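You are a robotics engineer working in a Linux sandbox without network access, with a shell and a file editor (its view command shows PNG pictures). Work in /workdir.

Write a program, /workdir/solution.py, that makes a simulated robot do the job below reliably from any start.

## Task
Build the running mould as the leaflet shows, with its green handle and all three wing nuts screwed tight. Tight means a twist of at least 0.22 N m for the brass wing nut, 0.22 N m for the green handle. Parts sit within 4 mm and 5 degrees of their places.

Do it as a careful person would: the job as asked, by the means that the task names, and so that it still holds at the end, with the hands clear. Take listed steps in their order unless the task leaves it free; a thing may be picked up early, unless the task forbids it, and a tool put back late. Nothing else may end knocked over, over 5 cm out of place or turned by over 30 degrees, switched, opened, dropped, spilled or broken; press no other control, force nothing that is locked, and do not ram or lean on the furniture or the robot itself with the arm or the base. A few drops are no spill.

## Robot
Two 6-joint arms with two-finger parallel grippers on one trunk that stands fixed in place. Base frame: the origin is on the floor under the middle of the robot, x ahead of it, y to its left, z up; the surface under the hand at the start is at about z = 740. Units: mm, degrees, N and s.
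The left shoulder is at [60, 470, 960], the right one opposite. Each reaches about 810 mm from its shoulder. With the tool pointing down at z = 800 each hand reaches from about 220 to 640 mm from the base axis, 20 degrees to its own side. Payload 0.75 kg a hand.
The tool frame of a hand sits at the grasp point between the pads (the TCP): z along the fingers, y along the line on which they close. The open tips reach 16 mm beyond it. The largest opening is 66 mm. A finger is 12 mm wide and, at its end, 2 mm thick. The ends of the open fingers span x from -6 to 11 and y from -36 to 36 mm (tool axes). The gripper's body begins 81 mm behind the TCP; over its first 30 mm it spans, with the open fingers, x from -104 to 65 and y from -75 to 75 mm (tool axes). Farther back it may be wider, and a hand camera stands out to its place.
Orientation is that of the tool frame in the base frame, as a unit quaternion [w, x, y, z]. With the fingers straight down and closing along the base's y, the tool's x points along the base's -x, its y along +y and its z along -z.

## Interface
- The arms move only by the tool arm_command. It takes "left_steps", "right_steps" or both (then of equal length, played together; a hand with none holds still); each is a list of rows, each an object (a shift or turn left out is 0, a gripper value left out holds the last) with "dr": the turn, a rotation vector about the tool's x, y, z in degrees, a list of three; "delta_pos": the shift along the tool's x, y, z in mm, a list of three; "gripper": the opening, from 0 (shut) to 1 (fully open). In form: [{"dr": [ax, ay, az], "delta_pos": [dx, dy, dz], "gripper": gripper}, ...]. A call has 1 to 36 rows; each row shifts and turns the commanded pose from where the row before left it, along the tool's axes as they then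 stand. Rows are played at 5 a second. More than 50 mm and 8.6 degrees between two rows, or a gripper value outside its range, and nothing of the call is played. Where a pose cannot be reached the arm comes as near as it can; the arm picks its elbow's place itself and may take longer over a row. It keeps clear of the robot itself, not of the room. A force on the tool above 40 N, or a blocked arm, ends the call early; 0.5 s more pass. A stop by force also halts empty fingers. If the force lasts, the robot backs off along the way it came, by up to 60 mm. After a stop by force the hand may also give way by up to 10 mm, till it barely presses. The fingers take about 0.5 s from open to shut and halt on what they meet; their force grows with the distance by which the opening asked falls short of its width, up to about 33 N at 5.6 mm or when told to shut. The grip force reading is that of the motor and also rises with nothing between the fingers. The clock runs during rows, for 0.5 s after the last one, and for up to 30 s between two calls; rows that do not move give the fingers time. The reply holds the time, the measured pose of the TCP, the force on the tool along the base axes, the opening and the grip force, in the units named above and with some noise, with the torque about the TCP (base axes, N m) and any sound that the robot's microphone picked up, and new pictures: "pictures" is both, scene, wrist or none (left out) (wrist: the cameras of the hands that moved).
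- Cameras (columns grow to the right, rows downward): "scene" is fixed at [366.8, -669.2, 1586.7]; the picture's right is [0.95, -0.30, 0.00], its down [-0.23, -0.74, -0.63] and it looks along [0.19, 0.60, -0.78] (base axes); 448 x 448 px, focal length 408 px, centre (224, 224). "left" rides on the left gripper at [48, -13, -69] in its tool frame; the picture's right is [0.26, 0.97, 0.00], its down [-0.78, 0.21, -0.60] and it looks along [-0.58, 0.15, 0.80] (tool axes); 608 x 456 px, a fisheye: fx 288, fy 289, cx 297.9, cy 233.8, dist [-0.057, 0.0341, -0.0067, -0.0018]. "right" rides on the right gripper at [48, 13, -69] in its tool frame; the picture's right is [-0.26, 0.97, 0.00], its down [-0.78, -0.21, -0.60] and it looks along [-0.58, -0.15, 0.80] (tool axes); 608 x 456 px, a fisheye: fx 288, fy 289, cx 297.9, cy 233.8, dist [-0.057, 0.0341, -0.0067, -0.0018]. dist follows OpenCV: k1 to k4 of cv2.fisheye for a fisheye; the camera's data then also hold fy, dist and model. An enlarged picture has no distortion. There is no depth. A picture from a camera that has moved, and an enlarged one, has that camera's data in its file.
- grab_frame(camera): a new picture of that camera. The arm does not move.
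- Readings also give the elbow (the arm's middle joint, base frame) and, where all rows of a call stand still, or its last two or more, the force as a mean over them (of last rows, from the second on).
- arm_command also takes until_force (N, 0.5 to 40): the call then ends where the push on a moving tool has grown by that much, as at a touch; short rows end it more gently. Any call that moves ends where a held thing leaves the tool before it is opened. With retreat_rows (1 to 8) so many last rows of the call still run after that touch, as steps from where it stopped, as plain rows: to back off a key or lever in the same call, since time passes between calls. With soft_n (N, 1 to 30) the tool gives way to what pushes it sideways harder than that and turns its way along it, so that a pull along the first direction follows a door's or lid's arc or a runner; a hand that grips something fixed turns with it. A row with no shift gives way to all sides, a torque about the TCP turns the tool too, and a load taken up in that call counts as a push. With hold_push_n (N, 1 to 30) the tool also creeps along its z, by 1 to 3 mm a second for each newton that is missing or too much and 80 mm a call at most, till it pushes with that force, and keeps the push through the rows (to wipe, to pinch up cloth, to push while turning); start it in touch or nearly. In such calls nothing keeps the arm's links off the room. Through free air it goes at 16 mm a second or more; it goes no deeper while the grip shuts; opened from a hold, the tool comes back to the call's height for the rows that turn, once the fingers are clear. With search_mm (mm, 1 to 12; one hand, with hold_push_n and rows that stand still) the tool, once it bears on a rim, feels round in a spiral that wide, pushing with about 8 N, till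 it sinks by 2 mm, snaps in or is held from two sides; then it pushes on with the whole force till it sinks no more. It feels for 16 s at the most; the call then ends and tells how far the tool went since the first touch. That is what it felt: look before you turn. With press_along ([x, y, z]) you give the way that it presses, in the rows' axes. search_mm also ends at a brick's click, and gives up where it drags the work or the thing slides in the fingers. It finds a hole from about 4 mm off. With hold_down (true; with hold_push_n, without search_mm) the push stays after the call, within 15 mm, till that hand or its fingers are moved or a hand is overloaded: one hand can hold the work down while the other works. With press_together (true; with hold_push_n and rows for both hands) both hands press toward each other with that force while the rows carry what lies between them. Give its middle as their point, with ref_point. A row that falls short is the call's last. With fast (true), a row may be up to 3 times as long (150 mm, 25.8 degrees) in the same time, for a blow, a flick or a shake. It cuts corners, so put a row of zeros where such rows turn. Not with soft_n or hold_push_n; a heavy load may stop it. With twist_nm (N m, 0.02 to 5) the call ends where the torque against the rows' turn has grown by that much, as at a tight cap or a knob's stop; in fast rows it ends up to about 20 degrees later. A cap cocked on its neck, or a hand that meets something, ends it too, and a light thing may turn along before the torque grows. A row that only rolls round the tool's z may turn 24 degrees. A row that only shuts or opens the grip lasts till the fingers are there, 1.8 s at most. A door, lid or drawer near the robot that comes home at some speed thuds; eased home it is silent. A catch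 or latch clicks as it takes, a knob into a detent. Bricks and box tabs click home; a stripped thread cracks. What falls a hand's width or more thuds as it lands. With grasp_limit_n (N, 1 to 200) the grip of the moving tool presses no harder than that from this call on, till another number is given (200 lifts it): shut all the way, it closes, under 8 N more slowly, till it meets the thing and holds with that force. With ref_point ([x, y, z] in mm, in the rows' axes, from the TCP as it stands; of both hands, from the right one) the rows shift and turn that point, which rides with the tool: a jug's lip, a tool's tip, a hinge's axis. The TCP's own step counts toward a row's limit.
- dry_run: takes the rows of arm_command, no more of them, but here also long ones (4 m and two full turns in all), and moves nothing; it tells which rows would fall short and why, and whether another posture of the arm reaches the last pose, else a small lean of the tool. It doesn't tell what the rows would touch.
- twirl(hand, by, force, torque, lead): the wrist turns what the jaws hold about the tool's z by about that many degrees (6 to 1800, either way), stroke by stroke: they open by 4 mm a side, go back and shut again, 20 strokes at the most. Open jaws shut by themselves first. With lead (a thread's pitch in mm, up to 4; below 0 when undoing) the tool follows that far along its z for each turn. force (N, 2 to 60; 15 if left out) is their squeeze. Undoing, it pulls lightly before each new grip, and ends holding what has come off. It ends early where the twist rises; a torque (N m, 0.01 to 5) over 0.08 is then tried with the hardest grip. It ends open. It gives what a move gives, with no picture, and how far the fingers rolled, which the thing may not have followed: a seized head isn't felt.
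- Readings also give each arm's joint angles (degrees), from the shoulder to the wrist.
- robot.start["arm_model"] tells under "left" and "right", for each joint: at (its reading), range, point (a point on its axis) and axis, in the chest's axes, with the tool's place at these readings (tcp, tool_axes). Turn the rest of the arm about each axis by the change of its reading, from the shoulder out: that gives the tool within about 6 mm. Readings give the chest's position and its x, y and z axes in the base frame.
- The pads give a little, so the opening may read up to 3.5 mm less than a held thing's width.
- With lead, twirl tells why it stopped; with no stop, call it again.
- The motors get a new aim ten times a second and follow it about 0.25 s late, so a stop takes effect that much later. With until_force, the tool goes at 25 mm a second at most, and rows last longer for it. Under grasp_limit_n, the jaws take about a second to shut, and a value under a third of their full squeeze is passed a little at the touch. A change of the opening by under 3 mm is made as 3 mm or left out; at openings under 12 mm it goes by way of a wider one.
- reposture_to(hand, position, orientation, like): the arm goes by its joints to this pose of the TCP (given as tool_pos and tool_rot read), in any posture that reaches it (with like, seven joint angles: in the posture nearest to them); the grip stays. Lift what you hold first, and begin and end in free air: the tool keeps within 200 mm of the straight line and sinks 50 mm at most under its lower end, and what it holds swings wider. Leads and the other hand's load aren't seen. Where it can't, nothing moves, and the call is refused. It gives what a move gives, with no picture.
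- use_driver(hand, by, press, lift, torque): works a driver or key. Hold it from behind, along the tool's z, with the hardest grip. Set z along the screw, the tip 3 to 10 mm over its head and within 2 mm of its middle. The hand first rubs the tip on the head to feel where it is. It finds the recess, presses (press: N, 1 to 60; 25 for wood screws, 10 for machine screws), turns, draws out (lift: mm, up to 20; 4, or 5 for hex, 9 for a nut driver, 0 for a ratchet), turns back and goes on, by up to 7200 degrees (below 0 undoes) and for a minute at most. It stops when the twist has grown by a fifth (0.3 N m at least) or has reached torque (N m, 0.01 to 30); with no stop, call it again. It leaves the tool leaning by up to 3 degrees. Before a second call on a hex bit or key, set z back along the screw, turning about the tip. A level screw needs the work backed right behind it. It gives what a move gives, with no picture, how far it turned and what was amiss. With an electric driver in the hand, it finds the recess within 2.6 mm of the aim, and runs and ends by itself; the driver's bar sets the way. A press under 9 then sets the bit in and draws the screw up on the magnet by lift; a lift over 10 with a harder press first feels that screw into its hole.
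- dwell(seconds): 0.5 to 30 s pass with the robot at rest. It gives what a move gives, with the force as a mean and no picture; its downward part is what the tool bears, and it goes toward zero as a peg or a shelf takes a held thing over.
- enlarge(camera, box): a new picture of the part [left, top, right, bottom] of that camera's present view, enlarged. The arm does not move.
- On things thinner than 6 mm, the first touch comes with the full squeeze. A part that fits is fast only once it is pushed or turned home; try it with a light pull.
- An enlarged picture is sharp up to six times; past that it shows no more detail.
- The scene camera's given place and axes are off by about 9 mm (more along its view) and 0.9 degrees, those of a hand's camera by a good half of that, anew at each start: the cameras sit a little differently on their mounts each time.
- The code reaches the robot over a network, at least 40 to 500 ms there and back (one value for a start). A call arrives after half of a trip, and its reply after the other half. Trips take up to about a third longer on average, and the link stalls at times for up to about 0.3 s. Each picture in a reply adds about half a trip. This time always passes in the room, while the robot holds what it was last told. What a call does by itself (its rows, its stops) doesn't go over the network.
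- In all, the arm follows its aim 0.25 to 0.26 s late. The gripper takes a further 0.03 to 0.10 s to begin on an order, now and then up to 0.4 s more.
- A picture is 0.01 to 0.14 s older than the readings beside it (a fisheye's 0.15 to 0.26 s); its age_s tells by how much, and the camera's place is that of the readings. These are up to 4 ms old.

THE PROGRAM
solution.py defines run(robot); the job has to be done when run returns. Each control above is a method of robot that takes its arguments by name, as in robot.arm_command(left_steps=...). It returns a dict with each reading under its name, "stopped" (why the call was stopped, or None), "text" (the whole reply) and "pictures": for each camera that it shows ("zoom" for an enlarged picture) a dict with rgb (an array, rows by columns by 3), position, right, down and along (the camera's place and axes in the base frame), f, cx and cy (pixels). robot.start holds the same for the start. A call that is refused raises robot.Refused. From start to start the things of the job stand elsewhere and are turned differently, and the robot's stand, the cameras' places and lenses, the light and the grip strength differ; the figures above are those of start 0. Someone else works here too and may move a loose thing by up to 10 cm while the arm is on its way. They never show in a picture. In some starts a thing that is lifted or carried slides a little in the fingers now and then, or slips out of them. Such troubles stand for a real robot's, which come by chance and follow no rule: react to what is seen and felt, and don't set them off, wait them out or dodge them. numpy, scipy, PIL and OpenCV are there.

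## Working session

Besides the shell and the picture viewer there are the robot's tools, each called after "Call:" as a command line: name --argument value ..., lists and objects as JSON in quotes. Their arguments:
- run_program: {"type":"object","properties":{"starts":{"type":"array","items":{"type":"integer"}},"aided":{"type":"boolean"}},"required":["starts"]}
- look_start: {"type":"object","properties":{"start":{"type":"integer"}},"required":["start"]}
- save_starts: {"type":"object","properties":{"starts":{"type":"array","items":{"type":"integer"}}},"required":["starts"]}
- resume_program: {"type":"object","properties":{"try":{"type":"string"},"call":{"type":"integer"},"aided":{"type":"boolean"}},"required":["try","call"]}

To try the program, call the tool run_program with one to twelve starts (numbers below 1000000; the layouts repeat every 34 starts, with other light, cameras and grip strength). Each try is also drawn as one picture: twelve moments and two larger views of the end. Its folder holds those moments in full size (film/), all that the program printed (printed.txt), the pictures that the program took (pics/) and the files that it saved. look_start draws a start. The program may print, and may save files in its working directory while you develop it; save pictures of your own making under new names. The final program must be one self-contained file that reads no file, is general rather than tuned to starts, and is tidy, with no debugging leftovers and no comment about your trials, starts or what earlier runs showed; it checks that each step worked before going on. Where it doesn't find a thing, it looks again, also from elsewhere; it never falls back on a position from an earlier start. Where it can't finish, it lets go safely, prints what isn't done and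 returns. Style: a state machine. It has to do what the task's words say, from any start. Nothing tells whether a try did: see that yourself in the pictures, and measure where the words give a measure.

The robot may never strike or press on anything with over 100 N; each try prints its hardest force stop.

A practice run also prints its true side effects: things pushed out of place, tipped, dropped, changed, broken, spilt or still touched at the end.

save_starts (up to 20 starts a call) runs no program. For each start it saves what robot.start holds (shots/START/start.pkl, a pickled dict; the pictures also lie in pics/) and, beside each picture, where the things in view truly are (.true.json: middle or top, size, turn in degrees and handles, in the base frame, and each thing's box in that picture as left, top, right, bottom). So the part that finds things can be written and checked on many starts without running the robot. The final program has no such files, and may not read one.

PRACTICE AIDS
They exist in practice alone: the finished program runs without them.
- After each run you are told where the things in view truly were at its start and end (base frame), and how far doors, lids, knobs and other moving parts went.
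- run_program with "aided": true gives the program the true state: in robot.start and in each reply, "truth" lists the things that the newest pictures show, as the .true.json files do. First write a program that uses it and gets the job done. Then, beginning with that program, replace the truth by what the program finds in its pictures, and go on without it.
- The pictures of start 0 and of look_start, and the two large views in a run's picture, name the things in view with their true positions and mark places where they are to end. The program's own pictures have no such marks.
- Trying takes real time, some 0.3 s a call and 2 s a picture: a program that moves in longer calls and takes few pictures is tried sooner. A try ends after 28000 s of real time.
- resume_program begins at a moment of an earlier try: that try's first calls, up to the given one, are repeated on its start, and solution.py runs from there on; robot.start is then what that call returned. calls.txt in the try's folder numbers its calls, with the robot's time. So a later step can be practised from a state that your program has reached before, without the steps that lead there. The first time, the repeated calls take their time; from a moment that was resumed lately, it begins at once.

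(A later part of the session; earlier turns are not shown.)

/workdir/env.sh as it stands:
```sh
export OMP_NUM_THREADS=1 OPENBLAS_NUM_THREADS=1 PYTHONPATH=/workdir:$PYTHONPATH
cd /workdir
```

```bash
. /workdir/env.sh; cd /workdir; cat src/p3*.py src/p4*.py
```

```text
# ---------------------------------------------------------------- pictures and fitting

class Body:
    """A shape at a pose; once it is mounted, it moves with its base."""

    def __init__(self, name, shape, T):
        self.name, self.shape, self.base, self.seat = name, shape, None, T

    @property
    def T(self):
        return self.seat if self.base is None else self.base.T @ self.seat

    @T.setter
    def T(self, T):
        self.seat = T if self.base is None else inv(self.base.T) @ T

    def mount(self, base):
        T, self.base = self.T, base
        self.T = T

    @property
    def centre(self):
        return apply(self.T, self.shape.centre)

    def at(self, T):
        return Body(self.name, self.shape, T)


class View:
    """A picture, the pose of its camera, and the parts of the robot that may be in its way."""

    def __init__(self, picture, T, blinds=()):
        self.rgb, self.T, self.blinds = picture['rgb'], T, list(blinds)
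        self.focal = np.array([picture['f'], picture.get('fy', picture['f'])])
        self.middle = np.array([picture['cx'], picture['cy']]) - 0.5
        self.lens = picture.get('dist')
        self.size = np.array(self.rgb.shape[1::-1])
        self.cache = {}

    @property
    def centre(self):
        return self.T[:3, 3]

    def _stretch(self, angle):
        k, a = self.lens, np.minimum(angle * angle, 1.8)
        return 1 + a * (k[0] + a * (k[1] + a * (k[2] + a * k[3])))

    def project(self, points):
        local = (points - self.T[:3, 3]) @ self.T[:3, :3]
        if self.lens is None:
            return local[..., :2] / np.maximum(local[..., 2:], 1e-3) * self.focal + self.middle
        off = np.maximum(norm(local[..., :2]), 1e-9)
        angle = np.arctan2(off, local[..., 2])
        return local[..., :2] * (angle * self._stretch(angle) / off)[..., None] * self.focal + self.middle

    def rays(self, pixels):
        flat = (pixels - self.middle) / self.focal
        if self.lens is None:
            local = unit(np.concatenate([flat, np.ones_like(flat[..., :1])], -1))
        else:
            angle = off = np.maximum(norm(flat), 1e-9)[..., None]
            for _ in range(5):
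                angle = off / self._stretch(angle)
            local = np.concatenate([flat / off * np.sin(angle), np.cos(angle)], -1)
        return local @ self.T[:3, :3].T

    def ground(self, pixels, z=BENCH):
        rays = self.rays(pixels)
        return self.centre + rays * (z - self.centre[2]) / np.minimum(rays[..., 2:], -1e-3)

    def shows(self, pixels, margin=3):
        inside = ((pixels >= margin) & (pixels < self.size - 1 - margin)).all(-1)
        if self.lens is not None:
            inside &= norm(pixels - self.middle) < IMAGE_CIRCLE - margin
        return inside

    def sees(self, points, bodies=()):
        """Which points lie in the picture with none of these bodies or the robot before them."""
        seen = self.shows(self.project(points))
        for body, grow in [(b, -0.2) for b in bodies] + [(b, 0.8) for b in self.blinds]:
            towards = body.centre - self.centre
            along = np.clip((points - self.centre) @ towards / norm(points - self.centre) ** 2, 0, 1)
            near = seen & (norm((points - self.centre) * along[:, None] - towards) < body.shape.radius + 2)
            if near.any():
                back = inv(body.T)
                seen[near] = ~body.shape.hides(apply(back, self.centre), apply(back, points[near]), grow)
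        return seen

    def smooth(self):
        if 'smooth' not in self.cache:
            self.cache['smooth'] = cv2.GaussianBlur(np.sqrt(self.rgb.astype(np.float32) + 8), (0, 0), 0.7)
        return self.cache['smooth']


IMAGE_CIRCLE = 292


def sample(image, pixels):
    """The image between its pixels; pixels has two leading axes."""
    return cv2.remap(image, pixels.astype(np.float32), None, cv2.INTER_LINEAR, borderMode=cv2.BORDER_REPLICATE)


def edge_points(view, body, bodies, spacing):
    """Points so many pixels apart on the body's visible edges: their edge, share along it and place."""
    edges = body.shape.contours(apply(inv(body.T), view.centre))
    whole = np.flatnonzero(np.isfinite(edges).all((1, 2)))
    ends = apply(body.T, edges[whole])
    lengths = norm(np.diff(unit(ends - view.centre), axis=1))[:, 0] * view.focal[0]
    run = np.concatenate([[0], np.cumsum(lengths)])
    at = np.arange(spacing / 2, run[-1], spacing)
    index = np.searchsorted(run, at) - 1
    share = (at - run[index]) / lengths[index]
    points = ends[index, 0] + share[:, None] * (ends[index, 1] - ends[index, 0])
    seen = view.sees(points, bodies)
    return whole[index[seen]], share[seen], edges[whole[index[seen]]]


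class Edges:
    """The steps of colour that a picture shows across a body's edges, up to reach pixels off."""

    def __init__(self, view, body, bodies, reach, spacing=5.0):
        self.view, self.body = view, body
        self.index, self.share, ends = edge_points(view, body, bodies, spacing)
        self.points = ends[:, 0] + self.share[:, None] * (ends[:, 1] - ends[:, 0])
        if not len(ends):
            return
        self.pixels = view.project(apply(body.T, self.points))
        along = unit(view.project(apply(body.T, self.points + 0.1 * unit(ends[:, 1] - ends[:, 0]))) - self.pixels)
        self.across = along[:, ::-1] * [1, -1]
        offsets = np.arange(-reach - 2, reach + 3)
        line = self.pixels[:, None] + self.across[:, None] * offsets[:, None]
        profile = sum(sample(view.smooth(), line + k * along[:, None]) for k in (-1.5, 0, 1.5)) / 3
        step = norm(profile[:, 2:] - profile[:, :-2])
        left, mid, right = step[:, :-2], step[:, 1:-1], step[:, 2:]
        peak = (mid >= left) & (mid > right) & view.shows(line[:, 2:-2])
        strength = np.where(peak, np.clip((mid - 0.22) / 0.6, 0, 1), 0)
        place = offsets[2:-2] + 0.5 * (right - left) / np.maximum(2 * mid - left - right, 1e-6)
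        best = np.argsort(-np.where(peak, mid, 0), 1)[:, :4]
        self.strength = np.take_along_axis(strength, best, 1)
        self.offset = np.take_along_axis(np.where(peak, place, 0), best, 1)

    def misses(self, width):
        """For each point: how far it lies from its likeliest step, and that step's weight."""
        moved = ((self.view.project(apply(self.body.T, self.points)) - self.pixels) * self.across).sum(1)
        miss = moved[:, None] - self.offset
        weight = self.strength / (1 + (miss / width) ** 2) ** 2
        best = weight.argmax(1)[:, None]
        return np.take_along_axis(miss, best, 1)[:, 0], np.take_along_axis(weight, best, 1)[:, 0]

    def slopes(self):
        """The points in the room, and how their misses grow as they move along its axes."""
        points = apply(self.body.T, self.points)
        pixels = self.view.project(points + 0.01 * np.vstack([np.zeros(3), np.eye(3)])[:, None])
        return points, ((pixels[1:] - pixels[0]) * self.across).sum(-1).T / 0.01


def nudge(thing, step):
    thing.T = shifted(turned(thing.T, rmat(step[3:]), thing.centre), step[:3])


def slack(shifts, turns, axes=np.eye(3), pivot=np.zeros(3)):
    """The weight of a guess that may be off by so much along and about these axes, at a pivot so far from its middle."""
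    carry = np.eye(6)
    carry[:3, 3:] = np.radians(np.cross(np.eye(3), pivot)).T
    return carry.T @ block_diag(*(axes @ np.diag(np.ones(3) / np.square(off)) @ axes.T for off in (shifts, turns))) @ carry


def fit(views, loose, fixed=(), reaches=(8, 4, 2), spacing=5.0):
    """Moves bodies till their edges lie on those in the pictures; loose maps each to its slack.

    Returns for each body the share of its edge points that found an edge, and their number.
    """
    bodies = sorted(loose, key=lambda body: body.base is None)
    seats = [body.seat for body in bodies]
    slot = {body: slice(6 * i, 6 * i + 6) for i, body in enumerate(bodies)}
    prior = block_diag(*(loose[body] for body in bodies))
    for reach in reaches:
        found = [Edges(view, body, bodies + list(fixed), reach, spacing) for view in views for body in bodies]
        found = [edges for edges in found if len(edges.points)]
        for width in (0.7 * reach, 0.45 * reach, 0.35 * reach):
            guesses = [body.at(body.T @ inv(body.seat) @ seat) for body, seat in zip(bodies, seats)]
            drift = np.concatenate([np.r_[b.centre - g.centre, rvec(b.T[:3, :3] @ g.T[:3, :3].T)] for b, g in zip(bodies, guesses)])
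            H, g = prior, prior @ drift
            for edges in found:
                miss, weight = edges.misses(width)
                points, slopes = edges.slopes()
                J = np.zeros((len(miss), len(prior)))
                for body in {edges.body, edges.body.base} & set(bodies):
                    J[:, slot[body]] = np.hstack([slopes, np.radians(np.cross(points - body.centre, slopes))])
                weight = weight / (0.7 + 0.3 * reach) ** 2
                H, g = H + J.T @ (J * weight[:, None]), g + J.T @ (weight * miss)
            step = -np.linalg.solve(H, g)
            for body in bodies:
                nudge(body, step[slot[body]])
    result = {}
    for body in bodies:
        weights = np.concatenate([edges.misses(1.5)[1] for edges in found if edges.body is body] + [[]])
        result[body] = float(weights.sum() / max(len(weights), 1)), len(weights)
    return result


# ---------------------------------------------------------------- arms

LIMITS = np.array([[-170, 170], [-100, 69.5], [4, 172], [-172, 172], [5, 124], [-172, 172]], float)
FRICTION, LOAD_FRICTION = np.array([0.26, 0.13, 0.13, 0.08, 0.07, 0.29]), 0.48
SOFTNESS = np.array([0, 0.107, 0.099, 0.4, 0.29, 0])
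MASSES = dict(slipper=0.22, stock=0.12, template=0.1, brace=0.04, nut=0.015, handle=0.02)
ERROR_SIZES = np.array([2.5] * 6 + [1.5, 1.5, 3, 0.5, 0.5] + [5] * 3 + [0.5] * 3)
UPPER_ARM, FOREARM, HAND = np.array([59.55, 0, 300]), 300.0, 199.7
OPEN, TIP, PAD_X, OUTREACH = 66.0, 16.0, 3.0, 70.0


def picture_pose(picture):
    axes = np.array([picture['right'], picture['down'], picture['along']]).T
    return pose(Rotation.from_matrix(axes).as_matrix(), picture['position'])


class Arm:
    """An arm's readings, what it was told, and the errors that lie between its readings and the room."""

    def __init__(self, name, start):
        self.name, self.side = name, 1 if name == 'right' else -1
        self.shoulder = np.array([60.0, -470 * self.side, 960])
        self.errors = np.zeros(len(ERROR_SIZES))
        self.picture = start['pictures'][name]
        self.mount = inv(self.reported(start)) @ picture_pose(self.picture)
        self.read(start)
        self.opening, self.adrift, self.push = OPEN, True, 0.0
        self.load = self.hold = self.grasp = self.sureness = self.illusion = None
        self.told(self.aim_for(self.q))

    def reported(self, reply):
        w, x, y, z = reply[self.name + '_tool_rot']
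        return pose(Rotation.from_quat([x, y, z, w]).as_matrix(), reply[self.name + '_tool_pos'])

    def read(self, reply):
        self.q = self.fused(np.delete(np.array(reply[self.name + '_joint angles'], float), 2), self.reported(reply))
        self.width, self.twist = reply[self.name + '_width'], reply[self.name + '_wrist_torque'][2]

    def fused(self, q, T):
        """Joint angles that agree best with these angles and this reported pose."""
        axes, points, reached = self.chain(q)
        J = np.vstack([np.radians(np.cross(axes, reached[:3, 3] - points)).T, axes.T])
        miss = np.r_[T[:3, 3] - reached[:3, 3], rvec(T[:3, :3] @ reached[:3, :3].T)]
        weight = np.repeat([0.1, 0.035], 3) ** -2.0
        return q + np.linalg.solve(J.T @ (J * weight[:, None]) + np.eye(6) / 0.03 ** 2, J.T @ (weight * miss))

    def chain(self, q):
        """The joints' axes, a point on each, and the tool's pose, as the robot reckons them."""
        waist = rz(self.side * q[0])
        elbow = self.shoulder + waist @ ry(q[1]) @ UPPER_ARM
        forearm = waist @ ry(q[1] + q[2])
        wrist = elbow + forearm[:, 2] * FOREARM
        rolled = forearm @ rz(self.side * q[3])
        R = rolled @ ry(q[4]) @ rz(self.side * q[5])
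        axes = [self.side * Z, waist[:, 1], waist[:, 1], self.side * forearm[:, 2], rolled[:, 1], self.side * R[:, 2]]
        return np.array(axes), np.array([self.shoulder] * 2 + [elbow] + [wrist] * 3), pose(R, wrist + R[:, 2] * HAND)

    def aim_for(self, q, way=0):
        """The aim that brings the soft joints to a posture against weight and friction, each moving this way."""
        axes, points, T = self.chain(q)
        weights = [(0.81, points[2], 2), (1.09, points[3], 3), (0.95, apply(T, [-27, 0, -80]), 6),
                   (-self.push / 9.81, apply(T, TIP * Z), 6)]
        if self.load:
            weights.append((MASSES[self.load.name], apply(T @ self.hold, self.load.shape.centre), 6))
        sag = SOFTNESS * sum(mass * (np.cross(place - points, 9.81e-3 * Z) * axes).sum(1) * (np.arange(6) < joints)
                             for mass, place, joints in weights)
        return q + sag + way * (FRICTION + LOAD_FRICTION * np.abs(sag))

    def told(self, aim):
        self.aim, self.sent = aim, self.chain(aim)[2]

    def row(self, aim):
        """The row that takes the arm's aim there; what the robot rounds off is made up in the next."""
        step = inv(self.sent) @ self.chain(aim)[2]
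        moving = np.r_[[(aim != self.aim)[:5].any()] * 5, (aim != self.aim).any()]
        shift, turn = np.split(np.r_[step[:3, 3].round(1), rvec(step).round(2)] * moving, 2)
        self.aim, self.sent = aim, self.sent @ pose(rmat(turn), shift)
        return dict(delta_pos=shift.tolist(), dr=turn.tolist(), gripper=self.opening / OPEN)

    def base(self):
        tilt = rmat([*self.errors[9:11], 0])
        return pose(tilt, self.shoulder + self.errors[6:9] - tilt @ self.shoulder)

    def tool(self, q=None):
        """Where the tool truly is at these readings."""
        return self.base() @ self.chain((self.q if q is None else q) + self.errors[:6])[2]

    def eye(self):
        """The camera's true pose in the tool frame."""
        return pose(rmat(self.errors[14:]), self.errors[11:14]) @ self.mount

    def camera(self, q=None):
        return self.tool(q) @ self.eye()

    def postures(self, poses):
        """The readings at which the tool truly has these poses; nan where it cannot get."""
        poses = inv(self.base()) @ poses
        wrist = poses[..., :3, 3] - HAND * poses[..., :3, 2] - self.shoulder
        waist, out, upper = np.arctan2(wrist[..., 1], wrist[..., 0]), norm(wrist[..., :2]), norm(UPPER_ARM)
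        cosine = (norm(wrist) ** 2 - upper ** 2 - FOREARM ** 2) / (2 * upper * FOREARM)
        bend = np.arccos(np.where((np.abs(cosine) <= 1) & (out > OUTREACH), cosine, np.nan))
        lean = np.arctan2(out, wrist[..., 2]) - np.arctan2(FOREARM * np.sin(bend), upper + FOREARM * np.cos(bend))
        cw, sw, cp, sp = np.cos(waist), np.sin(waist), np.cos(lean + bend), np.sin(lean + bend)
        forearm = np.stack([cw * cp, sw * cp, -sp, -sw, cw, 0 * cw, cw * sp, sw * sp, cp], -1).reshape(cw.shape + (3, 3))
        M, kink = forearm @ poses[..., :3, :3], np.arctan2(UPPER_ARM[0], UPPER_ARM[2])
        q = np.stack([self.side * waist, lean - kink, bend + kink, self.side * np.arctan2(M[..., 1, 2], M[..., 0, 2]),
                      np.arccos(np.clip(M[..., 2, 2], -1, 1)), self.side * np.arctan2(M[..., 2, 1], -M[..., 2, 0])], -1)
        q = (np.degrees(q) - self.errors[:6] + 180) % 360 - 180
        return np.where(((q > LIMITS[:, 0]) & (q < LIMITS[:, 1])).all(-1)[..., None], q, np.nan)

    def spared(self, goal):
        """A posture with the tool at the goal's place that spares the shoulder a small move, in which it would jerk."""
        stuck = self.q[1] - goal[1]
        if abs(stuck) > 0.5:
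            return goal
        axes, points, T = self.chain(goal)
        J = np.vstack([np.radians(np.cross(axes, T[:3, 3] - points)).T, 1.2 * axes.T])
        return goal + np.insert(np.linalg.lstsq(np.delete(J, 1, 1), -stuck * J[:, 1], rcond=None)[0], 1, stuck)

    def effort(self, a, b):
        """How many rows at full speed lie between two postures."""
        poses = [self.chain(q)[2] for q in np.linspace(a, b, 4)]
        return 3 * max(max(np.array(gap(A, B)) / [43, 7.4]) for A, B in zip(poses, poses[1:]))

    def bridge(self, a, b):
        """The aims that lead from aim a to aim b in steps that a row can take."""
        if (a[:5] == b[:5]).all():
            short = abs(a[5] - b[5]) < 23
        else:
            short = (np.array(gap(self.chain(a)[2], self.chain(b)[2])) < [49, 8.4]).all() and np.abs(a - b).max() < 25
        return [b] if short else self.bridge(a, (a + b) / 2) + self.bridge((a + b) / 2, b)

    def raised(self, q, rise):
        """A posture like q with the hand about so much higher."""
        points, T = self.chain(q)[1:]
        lean = np.degrees(np.clip(BENCH + 300 - T[2, 3], 0, rise) / max(norm((points[3] - self.shoulder)[:2]), 250))
        return np.clip(q + [0, -lean, 0, 0, lean * np.cos(np.radians(q[3])), 0], LIMITS[:, 0], LIMITS[:, 1])

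    def hand(self, T=None, width=None, whole=True):
        shape = hand_shape(round(self.width if width is None else width), whole)
        return Body(self.name, shape, self.tool() if T is None else T)

    def limbs(self, q=None):
        """Points along the arm, each the middle of a ball of radius LIMB."""
        points, T = self.chain((self.q if q is None else q) + self.errors[:6])[1:]
        return apply(self.base(), np.vstack([np.linspace(points[1], points[2], 7), np.linspace(points[2], points[3], 9)[1:],
                                             points[3] + 40 * T[:3, 2]]))


LIMB = 42.0


# ---------------------------------------------------------------- calibration on the bench's texture

MAP_STEP, MAP_CORNER, MAP_SIZE = 1.25, np.array([150.0, -800.0]), (600, 1280)


def disc(size):
    return cv2.getStructuringElement(cv2.MORPH_ELLIPSE, (size, size))


def bench_pixels(view):
    """The picture's log brightness, and where it shows the bare bench."""
    red, green, blue = np.moveaxis(np.log(cv2.GaussianBlur(view.rgb.astype(np.float32), (0, 0), 0.8) + 4), 2, 0)
    teal, cool = (green + blue) / 2 - red, blue - green
    core = (teal > 0.3) & (green > 3.55) & (cool > -0.2)
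    if core.sum() < 500:
        return red, np.zeros_like(core)
    usual_teal, usual_cool = np.median(teal[core]), np.median(cool[core])
    core = (teal > 0.4 * usual_teal) & (green > 3.55) & (cool > usual_cool - 0.25)
    bench = cv2.morphologyEx(cv2.morphologyEx(core.astype(np.uint8), cv2.MORPH_OPEN, disc(3)), cv2.MORPH_CLOSE, disc(11))
    other = ((teal < -0.1) | (cool < usual_cool - 0.35) | (green < 3.4)).astype(np.uint8)
    return red, cv2.erode(bench & ~cv2.morphologyEx(other, cv2.MORPH_OPEN, disc(2)), disc(7)) > 0


def bench_map(view):
    """The bench's fine texture as this view shows it from above, and where it shows it."""
    cells = (np.moveaxis(np.mgrid[:MAP_SIZE[0]:4, :MAP_SIZE[1]:4], 0, 2) + 1.5) * MAP_STEP + MAP_CORNER
    points = np.insert(cells, 2, BENCH, 2)
    blur = norm(points - view.centre) ** 2 / (view.centre[2] - BENCH) / view.focal[0]
    coarse = np.dstack([view.project(points), blur]).astype(np.float32)
    fine = cv2.resize(coarse, MAP_SIZE[::-1], interpolation=cv2.INTER_LINEAR)
    brightness, bench = bench_pixels(view)
    shown = cv2.remap(bench.astype(np.float32), fine[..., :2].copy(), None, cv2.INTER_NEAREST) * (fine[..., 2] < 3.2)
    texture = sample(np.ascontiguousarray(brightness), fine[..., :2]) * shown
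    near, wide = (cv2.GaussianBlur(texture, (0, 0), s) / (cv2.GaussianBlur(shown, (0, 0), s) + 1e-4) for s in (1, 7))
    return (near - wide) * shown, shown


def matching_spots(first, second, reach, half=14, stride=22):
    """Pairs of places on two maps of the bench that show the same spot."""
    size, rim = 2 * half + 1, half + reach
    usable = (cv2.blur(first[1], (size, size)) > 0.93) & (cv2.blur(second[1], (size, size)) > (0.93 if reach < 10 else 0.5))
    pairs = []
    for i, j in np.argwhere(usable[rim:-rim:stride, rim:-rim:stride]) * stride + rim:
        likeness = cv2.matchTemplate(second[0][i - rim:i + rim + 1, j - rim:j + rim + 1],
                                     first[0][i - half:i + half + 1, j - half:j + half + 1], cv2.TM_CCOEFF_NORMED)
        a, b = np.unravel_index(likeness.argmax(), likeness.shape)
        if not 0.6 < likeness[a, b] < 0.9999 or min(a, b) == 0 or max(a, b) == 2 * reach:
            continue
        c = likeness[a - 1:a + 2, b - 1:b + 2]
        twist = (c[2, 2] + c[0, 0] - c[2, 0] - c[0, 2]) / 4
        bend = -np.array([[c[2, 1] + c[0, 1] - 2 * c[1, 1], twist], [twist, c[1, 2] + c[1, 0] - 2 * c[1, 1]]])
        if np.linalg.eigvalsh(bend)[0] > 0.015:
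            shift = np.linalg.solve(bend, [c[2, 1] - c[0, 1], c[1, 2] - c[1, 0]]) / 2 + [a - reach, b - reach]
            pairs.append([[i, j], shift + [i, j]])
    if len(pairs) < 8:
        return None
    pairs = np.array(pairs) * MAP_STEP + MAP_CORNER
    agree = cv2.findHomography(pairs[:, 0], pairs[:, 1], cv2.RANSAC, 1.0 if reach < 10 else 2.0)[1].ravel() > 0
    return np.insert(pairs[agree], 2, BENCH, 2) if agree.sum() >= 8 else None


def ground_slopes(view, pixels):
    """Where pixels lie on the bench, and how these places move with the view's six degrees of freedom."""
    points = view.ground(pixels)
    ray = points - view.centre
    moves = np.concatenate([np.broadcast_to(np.eye(3), (len(ray), 3, 3)), np.radians(np.cross(np.eye(3), ray[:, None]))], 1)
    return points[:, :2], (moves[..., :2] - moves[..., 2:] * (ray[:, :2] / ray[:, 2:])[:, None]).transpose(0, 2, 1)


def difference(A, B):
    return np.r_[A[:3, 3] - B[:3, 3], rvec(A[:3, :3] @ B[:3, :3].T)]


def adjust(arms, views, matches, width):
    """One step of the bundle adjustment of the views' poses and the arms' errors; returns the misses."""
    count, first = len(ERROR_SIZES), 6 * len(views)
    H, g, misses = np.zeros((first + 2 * count,) * 2), np.zeros(first + 2 * count), []

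    def add(slots, J, miss, weight):
        H[np.ix_(slots, slots)] += J.T @ (J * weight[:, None])
        g[slots] += J.T @ (weight * miss)

    for i, j, *pixels in matches:
        (here, A), (there, B) = ground_slopes(views[i], pixels[0]), ground_slopes(views[j], pixels[1])
        misses.append(norm(here - there))
        add(np.r_[6 * i:6 * i + 6, 6 * j:6 * j + 6], np.concatenate([A, -B], 2).reshape(-1, 12), (here - there).ravel(),
            np.repeat(2 / (1 + (misses[-1] / width) ** 2), 2))
    for k, arm in enumerate(arms):
        slots, errors = first + count * k + np.arange(count), arm.errors
        add(slots, np.eye(count), errors, ERROR_SIZES ** -2.0)
        for i, view in enumerate(views):
            if view.arm is arm:
                expected, slopes = arm.camera(view.q), []
                for step in 0.01 * np.eye(count):
                    arm.errors = errors + step
                    slopes.append(difference(expected, arm.camera(view.q)) / 0.01)
                arm.errors, miss = errors, difference(view.T, expected) / VIEW_SLACK
                add(np.r_[6 * i:6 * i + 6, slots], np.hstack([np.eye(6), np.transpose(slopes)]) / VIEW_SLACK[:, None], miss,
                    np.full(6, 1 / (1 + miss @ miss / 100)))
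    step = -np.linalg.solve(H, g)
    for i, view in enumerate(views):
        nudge(view, step[6 * i:6 * i + 6])
    for k, arm in enumerate(arms):
        arm.errors = arm.errors + step[first + count * k:][:count]
    return np.concatenate(misses)


VIEW_SLACK = np.repeat([0.3, 0.08], 3)


def calibrate(arms, views):
    """Finds the arms' errors from the bench's texture; tells whether the views then agree."""
    for reach in (52, 36, 12, 4):
        maps = [bench_map(view) for view in views]
        shown = np.array([m[1][::16, ::16].ravel() for m in maps])
        overlap = shown @ shown.T * (1 - np.eye(len(views)))
        across = overlap * [[a.arm is not b.arm for a in views] for b in views]
        pairs = {tuple(sorted((i, j))) for table, most in ((overlap, 5), (across, 2))
                 for i, row in enumerate(table) for j in np.argsort(-row)[:most] if row[j] > 20}
        spots = {(i, j): matching_spots(maps[i], maps[j], reach) for i, j in pairs}
        matches = [(i, j, views[i].project(s[:, 0]), views[j].project(s[:, 1])) for (i, j), s in spots.items() if s is not None]
        if not matches:
            return False
        for width in (reach, reach / 2, reach / 4, 2, 1):
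            misses = adjust(arms, views, matches, width)
    for view in views:
        view.blinds = [view.arm.hand(view.T @ inv(view.arm.eye()), view.width, False)]
    linked = {k for match in matches for k in match[:2]}
    return np.median(misses) < 0.5 and len(linked) > 0.7 * len(views)
```

```bash
. /workdir/env.sh; cd /workdir; cat src/p5*.py src/p6*.py
```

```text
# ---------------------------------------------------------------- moving about

PARK = np.array([-30, -35, 120, 0, 90, 0.0])
SURVEY = np.array([[-13, -14, 129, -21, 51, -59], [-6, -12, 127, -20, 54, -106], [-5, 18, 94, -23, 56, -52],
                   [41, 24, 92, -63, 80, -106], [42, 43, 61, -53, 98, -128], [56, 45, 51, -42, 54, -128],
                   [33, 28, 76, -24, 52, -148], [36, 17, 106, 65, 56, 9], [55, 10, 99, -9, 79, 41],
                   [15, 17, 82, 6, 64, 149], [-12, 10, 108, 55, 35, 133]], float)
FAR = 40.0
TRUNK = Body('trunk', Shape().block((0, 187), (-900, 900), (700, 847)).done(2000), np.eye(4))


class Setback(Exception):
    """A move that did not work; the state machine looks again and tries once more."""


class Stopped(Setback):
    """The robot has ended a move early."""


class Lost(Setback):
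    """A part is not where it was taken to be."""

    def __init__(self, body, why):
        super().__init__(f'the {body.name} {why}')
        self.body = body


def separation(a, b):
    """How far two bodies are apart, up to FAR; below 0 where they meet."""
    least = FAR
    if norm(a.centre - b.centre) < a.shape.radius + b.shape.radius + FAR:
        for one, other in ((a, b), (b, a)):
            points = apply(inv(other.T) @ one.T, one.shape.skin)
            points = points[(np.abs(points - other.shape.centre) < other.shape.half + FAR).all(1)]
            if len(points):
                least = min(least, float(other.shape.distance(points).min()))
    return least


def limb_gap(limbs, body):
    if norm(limbs - body.centre).min() > body.shape.radius + LIMB + FAR:
        return FAR
    return float(body.shape.distance(apply(inv(body.T), limbs)).min() - LIMB)


def arm_gap(arm, q, moving, other, their_q):
    """How near an arm and the bodies that move with it come to the other arm."""
    limbs, theirs, their_hand = arm.limbs(q), other.limbs(their_q), other.hand(other.tool(their_q))
    return min(norm(limbs[:, None] - theirs).min() - 2 * LIMB, limb_gap(limbs, their_hand),
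               *(min(limb_gap(theirs, body), separation(body, their_hand)) for body in moving))


def room(arm, q, moving, bodies):
    """How near an arm and the bodies that move with it come to the robot's trunk and to these bodies on the bench."""
    limbs = arm.limbs(q)
    least = min(limbs[:, 2].min() - LIMB - BENCH, *(separation(part, TRUNK) for part in moving))
    for body in bodies:
        least = min(least, *(separation(part, body) for part in moving), limb_gap(limbs, body))
    return float(least)


def lowest(body):
    return float(apply(body.T, body.shape.corners)[:, 2].min() - BENCH)


class Rig:
    """Both arms and the things on the bench: moves that keep clear of them, and pictures."""

    def __init__(self, robot):
        self.robot = robot
        self.arms = [Arm(name, robot.start) for name in ('left', 'right')]
        self.bodies, self.reserved, self.bench = [], [], None
        self.failures = collections.Counter()
        self.random = np.random.default_rng(0)

    def other(self, arm):
        return self.arms[arm is self.arms[0]]

    def others(self, *bodies):
        return [body for body in self.bodies if body not in bodies]

    def named(self, name):
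        return [body for body in self.bodies if body.name == name]

    def call(self, control, **arguments):
        try:
            reply = getattr(self.robot, control)(**arguments)
        except self.robot.Refused as refusal:
            raise Setback(f'{control} was refused: {refusal}') from refusal
        if 'left_tool_pos' in reply:
            for arm in self.arms:
                arm.read(reply)
                if arm.load:
                    arm.load.T = arm.tool() @ arm.hold
        return reply

    def dropped(self, arm):
        """The setback of a load that has gone; till it is found, it is taken to lie right below."""
        body, arm.load = arm.load, None
        body.T = shifted(body.T, -lowest(body) * Z)
        return Lost(body, 'has slipped out of the fingers')

    def play(self, arm, aims, **options):
        """Sends the arm's aim through these joint angles, one row each."""
        aims = [aim for a, b in zip([arm.aim] + aims, aims) for aim in arm.bridge(a, b)]
        for first in range(0, len(aims), 36):
            adrift, arm.adrift = arm.adrift, True
            try:
                reply = self.call('arm_command', **{arm.name + '_steps': [arm.row(aim) for aim in aims[first:first + 36]]}, **options)
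                if arm.load and 'left the tool' in (reply['stopped'] or ''):
                    raise self.dropped(arm)
                if reply['stopped'] or 'out of reach' in reply['text']:
                    raise Stopped(f'the {arm.name} arm was stopped: {reply["stopped"] or "out of reach"}')
            except Setback:
                arm.told(arm.aim_for(arm.q))
                raise
            arm.adrift = adrift
        return reply

    def follow(self, arm, path, pace=1.0, relax=True):
        """Leads the readings through these postures, at this share of the full speed.

        Relaxed, the arm ends with no strain on its joints' friction, so that it stays where it is.
        """
        aims, start = [], arm.q
        for goal in path:
            count = int(np.ceil(arm.effort(start, goal) / pace))
            way = np.clip((goal - start) / 0.06, -1, 1)
            shares = np.linspace(0, 1, max(count, 1) + 1)[1:]
            if goal is path[-1] and count > 1:
                shares = np.r_[shares[:-1], 1 - 0.45 / count, 1 - 0.12 / count, 1]
            aims += [arm.aim_for(q, way) for q in start + shares[:, None] * (goal - start)]
            start = goal
        return self.play(arm, aims + aims[-1:] + [aims[-1], arm.aim_for(start)] * relax)

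    def resume(self, arm):
        """Tells the arm its aim anew, as after a stop; it has to stand in free air."""
        arm.told(arm.aim_for(arm.q))
        self.call('reposture_to', hand=arm.name, position=arm.sent[:3, 3].tolist(), like=np.insert(arm.aim, 2, 0).tolist(),
                  orientation=Rotation.from_matrix(arm.sent[:3, :3]).as_quat()[[3, 0, 1, 2]].tolist())
        arm.adrift = False

    def posture(self, arm, T):
        q = arm.postures(T)
        if np.isnan(q).any():
            raise Setback(f'the {arm.name} arm cannot reach {T[:3, 3].round()}')
        return q

    def line(self, arm, T, speed=60.0):
        """Moves the tool straight to a pose at so many mm a second."""
        start = arm.tool()
        count = int(max(np.array(gap(start, T)) / [15, 6])) + 1
        path = [self.posture(arm, blend(start, T, share)) for share in np.linspace(0, 1, count + 1)[1:]]
        if np.abs(np.diff([arm.q] + path, axis=0)).max() > 60:
            raise Setback(f'the {arm.name} wrist would have to flip')
        return self.follow(arm, path, speed / 225)

    def settle(self, arm, T, within=0.8, tries=5, tips=circle(15, 3, 10)):
        """Corrects the aim till these points of the tool stand where they are at T; tells the miss."""
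        goal = self.posture(arm, T)
        for attempt in range(tries + 1):
            miss = norm((apply(arm.tool(), tips) - apply(T, tips)) * [1, 1, 0.6]).max()
            if miss < within or attempt == tries:
                return miss
            self.follow(arm, [arm.spared(goal)], 0.2)

    def view(self, arm):
        picture = self.call('grab_frame', camera=arm.name)['pictures'][arm.name]
        view = View(picture, arm.camera(), [arm.hand(whole=False), self.other(arm).hand()])
        view.arm, view.q, view.width = arm, arm.q, arm.width
        return view

    def clearance(self, arm, q):
        """How near the arm and its load come to the bench, the things on it and the other arm."""
        T, other = arm.tool(q), self.other(arm)
        moving = [arm.hand(T)] + ([arm.load.at(T @ arm.hold)] if arm.load else [])
        return min(room(arm, q, moving, self.others(arm.load)), *map(lowest, moving), arm_gap(arm, q, moving, other, other.q))

    def passable(self, arm, path, ends, margin):
        """Whether a path keeps the margin, or near its ends no less than they have."""
        counts = [int(3 * arm.effort(a, b)) + 2 for a, b in zip(path, path[1:])]
        steps = np.vstack([np.linspace(a, b, n)[1:] for a, b, n in zip(path, path[1:], counts)])
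        if min((ry(q[1]) @ (UPPER_ARM + ry(q[2]) @ Z * FOREARM))[0] for q in steps) < OUTREACH - 20:
            return False
        for index in self.random.permutation(len(steps) - 1):
            needed = min(margin, ends[0] + 2 * index - 1, ends[1] + 2 * (len(steps) - index - 2) - 1)
            if self.clearance(arm, steps[index]) < needed:
                return False
        return True

    def route(self, arm, goal):
        """Postures that lead to the goal over and round everything."""
        ends = self.clearance(arm, arm.q), self.clearance(arm, goal)
        for margin in (30, 15):
            for attempt in range(40):
                rise = (0, 50, 100, 170)[attempt % 4]
                via = [arm.raised(arm.q, rise), arm.raised(goal, rise)] if rise else []
                if attempt >= 4:
                    middle = (arm.q + goal) / 2 + self.random.normal(size=6) * [10, 0, 0, 20, 20, 30]
                    middle[1:3] += self.random.uniform(0, 0.8, 2) * (PARK - middle)[1:3]
                    via.insert(len(via) // 2, np.clip(middle, LIMITS[:, 0] + 10, LIMITS[:, 1] - 10))
                if self.passable(arm, [arm.q] + via + [goal], ends, margin):
                    return via + [goal]
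        raise Setback(f'no free way for the {arm.name} arm')

    def go(self, arm, goal):
        if arm.adrift and self.clearance(arm, arm.q) > 10:
            self.resume(arm)
        if np.abs(goal - arm.q).max() > 1.5:
            self.follow(arm, self.route(arm, goal), 0.7 if arm.load else 1.0)

    def grip(self, arm, opening, **options):
        arm.opening = float(np.clip(opening, 0, OPEN))
        self.play(arm, [arm.aim] * 3, **options)

    def survey(self, vary=0.0):
        """Pictures of the whole bench from high above it, in postures varied by so many degrees."""
        views = []
        for arm in self.arms:
            self.go(arm, PARK)
        for arm in [arm for arm in self.arms if not arm.load]:
            for q in SURVEY:
                self.follow(arm, [q + vary * self.random.uniform(-1, 1, 6) * [0.5, 0, 0, 1, 1, 2]])
                self.play(arm, [arm.aim] * 2)
                views.append(self.view(arm))
            self.follow(arm, [PARK])
        return views


# ---------------------------------------------------------------- finding things

WORK_AREA = np.array([[170.0, -680.0], [830.0, 680.0]])
LEAFLET_AREA = np.array([[600.0, -450.0], [1000.0, 450.0]])
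ON_BENCH = slack([10, 10, 0.08], [0.15, 0.15, 15])
SLACKS = dict(template=slack([10, 10, 6], [8, 8, 15]), nut=slack([10, 10, 1], [4, 4, 15]), handle=slack([10, 10, 1], [4, 4, 15]))
LIES = dict(
    slipper=[(np.eye(3), 0)], rest=[(np.eye(3), 0)], leaflet=[(np.eye(3), 0)],
    stock=[(np.eye(3), 0), (ry(90), 0), (ry(-90), 0)],
    brace=[(np.eye(3), 0), (rx(90), 0)],
    nut=[(rx(90) @ rz(roll), -0.7) for roll in (0, -17, 17)] + [(rx(119), -0.3), (np.eye(3), 0)],
    handle=[(rx(77), 0), (np.eye(3), 0), (rx(180), 0)],
    template=[(ry(roll), 0) for roll in (-69, 90, 180, -25, 0, 25, 55, 125, -45, -90, -125)]
    + [(rx(pitch), 0) for pitch in (-13, -7, 7, 13)] + [(np.eye(3), 12), (ry(-75), 8), (ry(-59), 0)])


def ramp(value, low, high):
    return np.clip((value - low) / (high - low), 0, 1)


def colours(view):
    """For each kind of thing, how much each pixel looks like it; the bench's colour is the measure."""
    if 'colours' not in view.cache:
        light = np.log(cv2.GaussianBlur(view.rgb.astype(np.float32), (0, 0), 0.7) + 6)
        bench = bench_pixels(view)[1]
        red, green, blue = np.moveaxis(light - (np.median(light[bench], 0) if bench.sum() > 2000 else np.log([66, 108, 115])), 2, 0)
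        warm, yellow = (red - green).astype(np.float32), (green - blue).astype(np.float32)
        brace = ramp(warm - yellow, 0.6, 0.76)
        stock = ramp(yellow - warm, -0.48, -0.38) * ramp(yellow, 0.18, 0.28) * ramp(warm, 0.45, 0.6) * ramp(green, -0.7, -0.4)
        wood = ramp(warm, 0.55, 0.65) * ramp(yellow, 0.08, 0.16) * (1 - brace) * (1 - 0.7 * stock)
        nut = ramp(yellow - 0.5 * warm, 0.02, 0.2) * ramp(warm, 0.25, 0.45)
        found = dict(
            brace=brace, stock=stock, slipper=wood, rest=wood, nut=nut,
            handle=ramp(yellow, 0.15, 0.27) * ramp(warm, 0.5, 0.35),
            template=np.maximum(ramp(warm, 0.3, 0.48), ramp(warm - green, 0.4, 0.6)) * ramp(yellow, 0.17, 0.1)
            * ramp(warm, 0.72, 0.6) * ramp(green, -0.9, -0.6),
            leaflet=ramp(warm, 0.35, 0.5) * ramp(green, 0, 0.3),
            bench=ramp(warm, 0.45, 0.25) * ramp(yellow, 0.2, 0.1) * ramp(warm - green, 0.6, 0.4))
        view.cache['colours'] = {name: (255 * image).astype(np.uint8) for name, image in found.items()}
    return view.cache['colours']


def open_pixels(view, bodies):
    """Where a picture shows the room with neither the robot nor these bodies in the way."""
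    pixels = np.moveaxis(np.mgrid[2:view.size[1]:4, 2:view.size[0]:4][::-1], 0, 2) - 0.5
    ends = view.centre + 900 * view.rays(pixels).reshape(-1, 3)
    free = view.sees(ends, bodies).reshape(pixels.shape[:2]).astype(np.uint8)
    return cv2.resize(cv2.erode(free, disc(3)), tuple(view.size), interpolation=cv2.INTER_NEAREST)


def bench_outline(views):
    """The corners of the bench top, as far as the views show it."""
    shown = sum(bench_map(view)[1] for view in views) > 1.5
    shown = cv2.morphologyEx(shown.astype(np.uint8), cv2.MORPH_OPEN, disc(15))
    corners = cv2.convexHull(np.argwhere(shown).astype(np.int32))[:, 0] * MAP_STEP + MAP_CORNER
    return Shape().solid(np.vstack([np.insert(corners, 2, z, 1) for z in (0, 2000)])).done(500)


def colour_volume(views, name, corner, cells, step, known):
    """For each cell of a grid: the share of the views that show the thing's colour there, not the bench."""
    flat = (np.moveaxis(np.indices(cells[:2] + (1,)), 0, 3)[:, :, 0] * step + corner).astype(np.float32)
    shown, against = np.zeros((2,) + cells, np.float32)
    for view in views:
        evidence = np.dstack([colours(view)[name], colours(view)['bench']]) * open_pixels(view, known)[..., None]
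        for level in range(cells[2]):
            points = flat[::2, ::2] + level * step * Z
            coarse = np.dstack([view.project(points), ramp(norm(points - view.centre), 800, 300) / 255]).astype(np.float32)
            fine = cv2.warpAffine(coarse, np.eye(2, 3) * 2, cells[1::-1], borderMode=cv2.BORDER_REPLICATE)
            seen = cv2.remap(evidence, fine[..., :2].copy(), None, cv2.INTER_LINEAR)
            shown[..., level] += fine[..., 2] * seen[..., 0]
            against[..., level] += fine[..., 2] * seen[..., 1]
    return shown / (shown + 2 * against + 0.1 + 0.03 * len(views))


@functools.cache
def probes(name):
    """Points within a thing's shape, and points just outside it."""
    shape = SHAPES[name]
    rim = np.clip(shape.radius / 6, 4, 12)
    points = shape.centre + np.random.default_rng(0).uniform(-1, 1, (40000, 3)) * (shape.half + 2 * rim)
    if name == 'leaflet':
        points = points[(points[:, 2] > 0) & (points[:, 2] < 20) & (points[:, 1] < -50)]
    distance = shape.distance(points)
    return points[distance < 0][:120], points[(distance > 0.6 * rim) & (distance < 1.4 * rim)][:120]


def resting(shape, R, place, lift=0.0):
    """The pose of a shape that is turned by R and lies on the bench with its middle over a place."""
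    p = np.append(place[:2], 0) - R @ shape.centre
    return pose(R, [p[0], p[1], BENCH + lift - (shape.corners @ R[2]).min()])


def rolled(body):
    """The poses into which a nut on its side may have rolled or tipped."""
    if body.name != 'nut' or body.T[2, 2] > 0.7:
        return []
    return [resting(body.shape, rz(azimuth(body.T[:3, 2]) + 90) @ R, body.centre, lift) for R, lift in LIES['nut'][:-1]]


def guesses(views, name, region, bench, known, most):
    """The poses on the bench that best match where the thing's colour is seen."""
    shape, (inner, outer) = SHAPES[name], probes(name)
    step = 3.0 if shape.radius < 40 else 4.0
    tall = max(apply(resting(shape, R, Z, lift), inner)[:, 2].max() - BENCH for R, lift in LIES[name])
    corner = np.append(region[0] - shape.radius - 20, BENCH + 1.5)
    cells = tuple(np.ceil(np.append(region[1] + shape.radius + 20 - corner[:2], tall + 14) / step).astype(int) + 1)
    volume = colour_volume(views, name, corner, cells, step, known)
    span = int(min(shape.radius / 2, 100 if name == 'leaflet' else 30) / step)
    near = cv2.dilate(cv2.blur(volume.max(2), (3, 3)), disc(2 * span + 1))
    places = np.argwhere(near[::2, ::2] > 0.25) * 2
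    spots = np.insert(places * step + corner[:2], 2, BENCH, 1)
    places = places[((spots[:, :2] >= region[0]) & (spots[:, :2] <= region[1])).all(1)
                    & (bench.distance(spots) < {'rest': -35, 'slipper': -25, 'leaflet': 100}.get(name, 0))]
    strides, volume, found = np.array([cells[1] * cells[2], cells[2], 1]), volume.ravel(), []
    patches = places // (8 if name == 'template' else 2) @ [1000, 1]
    for (R, lift), yaw in itertools.product(LIES[name], range(0, 360, 24 if shape.radius < 40 else 5)):
        T, score = resting(shape, rz(yaw) @ R, np.zeros(2), lift), 0
        for points, weight in ((inner, 1), (outer, -0.6)):
            offsets = np.rint((apply(T, points) - [0, 0, corner[2]]) / step).astype(int)
            offsets = offsets[(offsets[:, 2] >= 0) & (offsets[:, 2] < cells[2])] @ strides
            score = score + weight * volume.take(places[:, :1] * strides[0] + places[:, 1:] * strides[1] + offsets, mode='clip').mean(1)
        order = np.argsort(-score)
        for index in order[np.sort(np.unique(patches[order], return_index=True)[1])[:12]]:
            found.append((score[index], shifted(T, np.append(places[index] * step + corner[:2], 0))))
    chosen = []
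    for score, T in sorted(found, key=lambda f: -f[0]):
        if len(chosen) == most or score < 0.12:
            break
        apart = np.array([norm(apply(T, inner[:12]) - apply(other, inner[:12])).mean() for other in chosen])
        if (apart > 2.5 * step).all() and (apart < 1.5 * shape.radius).sum() < 10:
            chosen.append(T)
    return chosen


def nearest_views(views, body, known, most):
    """The views that show most of a body, and largest."""
    points = apply(body.T, probes(body.name)[0][:30])
    worth = [view.sees(points, known).mean() / norm(view.centre - body.centre) for view in views]
    return [views[i] for i in np.argsort(worth)[::-1][:most] if worth[i] > 0]


def colour_share(views, body, known):
    """Of what the views show where the body is taken to be: the share that has its colour."""
    points, shares = apply(body.T, probes(body.name)[0]), []
    for view in views:
        column, row = np.rint(view.project(points[view.sees(points, known)])).astype(int).T
        shares.append((colours(view)[body.name][row, column] + 255.0 - colours(view)['bench'][row, column]) / 510)
    return float(np.concatenate(shares + [[0]]).mean())


def refine(views, body, known, reaches=(8, 4, 2), loose=None):
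    """Fits the body to the views; returns how well they agree with it, from 0 to 1."""
    edges, count = fit(views, {body: SLACKS.get(body.name, ON_BENCH) if loose is None else loose}, known, reaches)[body]
    return edges * count / (count + 3) * colour_share(views, body, known)


def find(views, name, region, bench, known, count=1):
    """Up to count things of this name, apart from the known ones; the best first."""
    scored = []
    for T in guesses(views, name, region, bench, known, 30 if name == 'template' else 8 + 6 * count):
        body = Body(name, SHAPES[name], T)
        scored.append((refine(nearest_views(views, body, known, 4), body, known, (12, 8, 4, 2)), body))
    found = []
    for score, body in sorted(scored, key=lambda s: -s[0]):
        sure = sum(other.score > 0.6 for other in found) >= count
        if len(found) < count + 2 and not sure and score > 0.2 and not any(overlap(body, other) for other in found + known):
            body = polish(views, body, known)
            found += [] if any(overlap(body, other) for other in found + known) else [body]
    return sorted((body for body in found if body.score > 0.38), key=lambda body: -body.score)[:count]


def overlap(body, other):
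    return (other.shape.distance(apply(inv(other.T) @ body.T, probes(body.name)[0])) < 0).mean() > 0.25


def polish(views, body, known, rounds=3):
    """The best fit among a body's pose and the poses that are easily mistaken for it."""
    views = nearest_views(views, body, known, 6)
    if body.shape.radius < 40:
        pivot = apply(body.T, 31 * Z) if body.name == 'handle' else body.centre
        twins = [turned(body.T, rz(yaw), pivot) for yaw in range(0, 360, 45)] + rolled(body)
    else:
        twins = [body.T] + [body.T @ pose(None, way * 6 * np.eye(3)[body.shape.half.argmax()]) for way in (-1, 1)]
        if body.name in ('rest', 'leaflet'):
            twins += [body.T @ pose(None, way * np.eye(3)[body.shape.half[:2].argmin()]) for way in (-21, -14, -7, 7, 14, 21)]
        if body.name == 'leaflet':
            twins += [body.T @ pose(None, way * X) for way in (-45, -30, -15, 15, 30, 45)]
        if body.name == 'slipper':
            twins += [turned(T, rz(180), body.centre) for T in twins]
        if body.name == 'template':
            twins += [turned(body.T, rmat(roll * body.T[:3, 1]), body.centre) for roll in (-10, 10)]
            twins += [body.T @ pose(rz(180), [0, y, 0]) for y in (137, 157, 177)]
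    twins = [body.at(T) for T in twins]
    for twin in twins:
        twin.score = refine(views, twin, known, (5, 3, 2, 2))
    best = max(twins, key=lambda twin: twin.score)
    again = rounds > 1 and best.score < 0.6 and norm(best.centre - body.centre) > 4
    return polish(views, best, known, rounds - 1) if again else best
```

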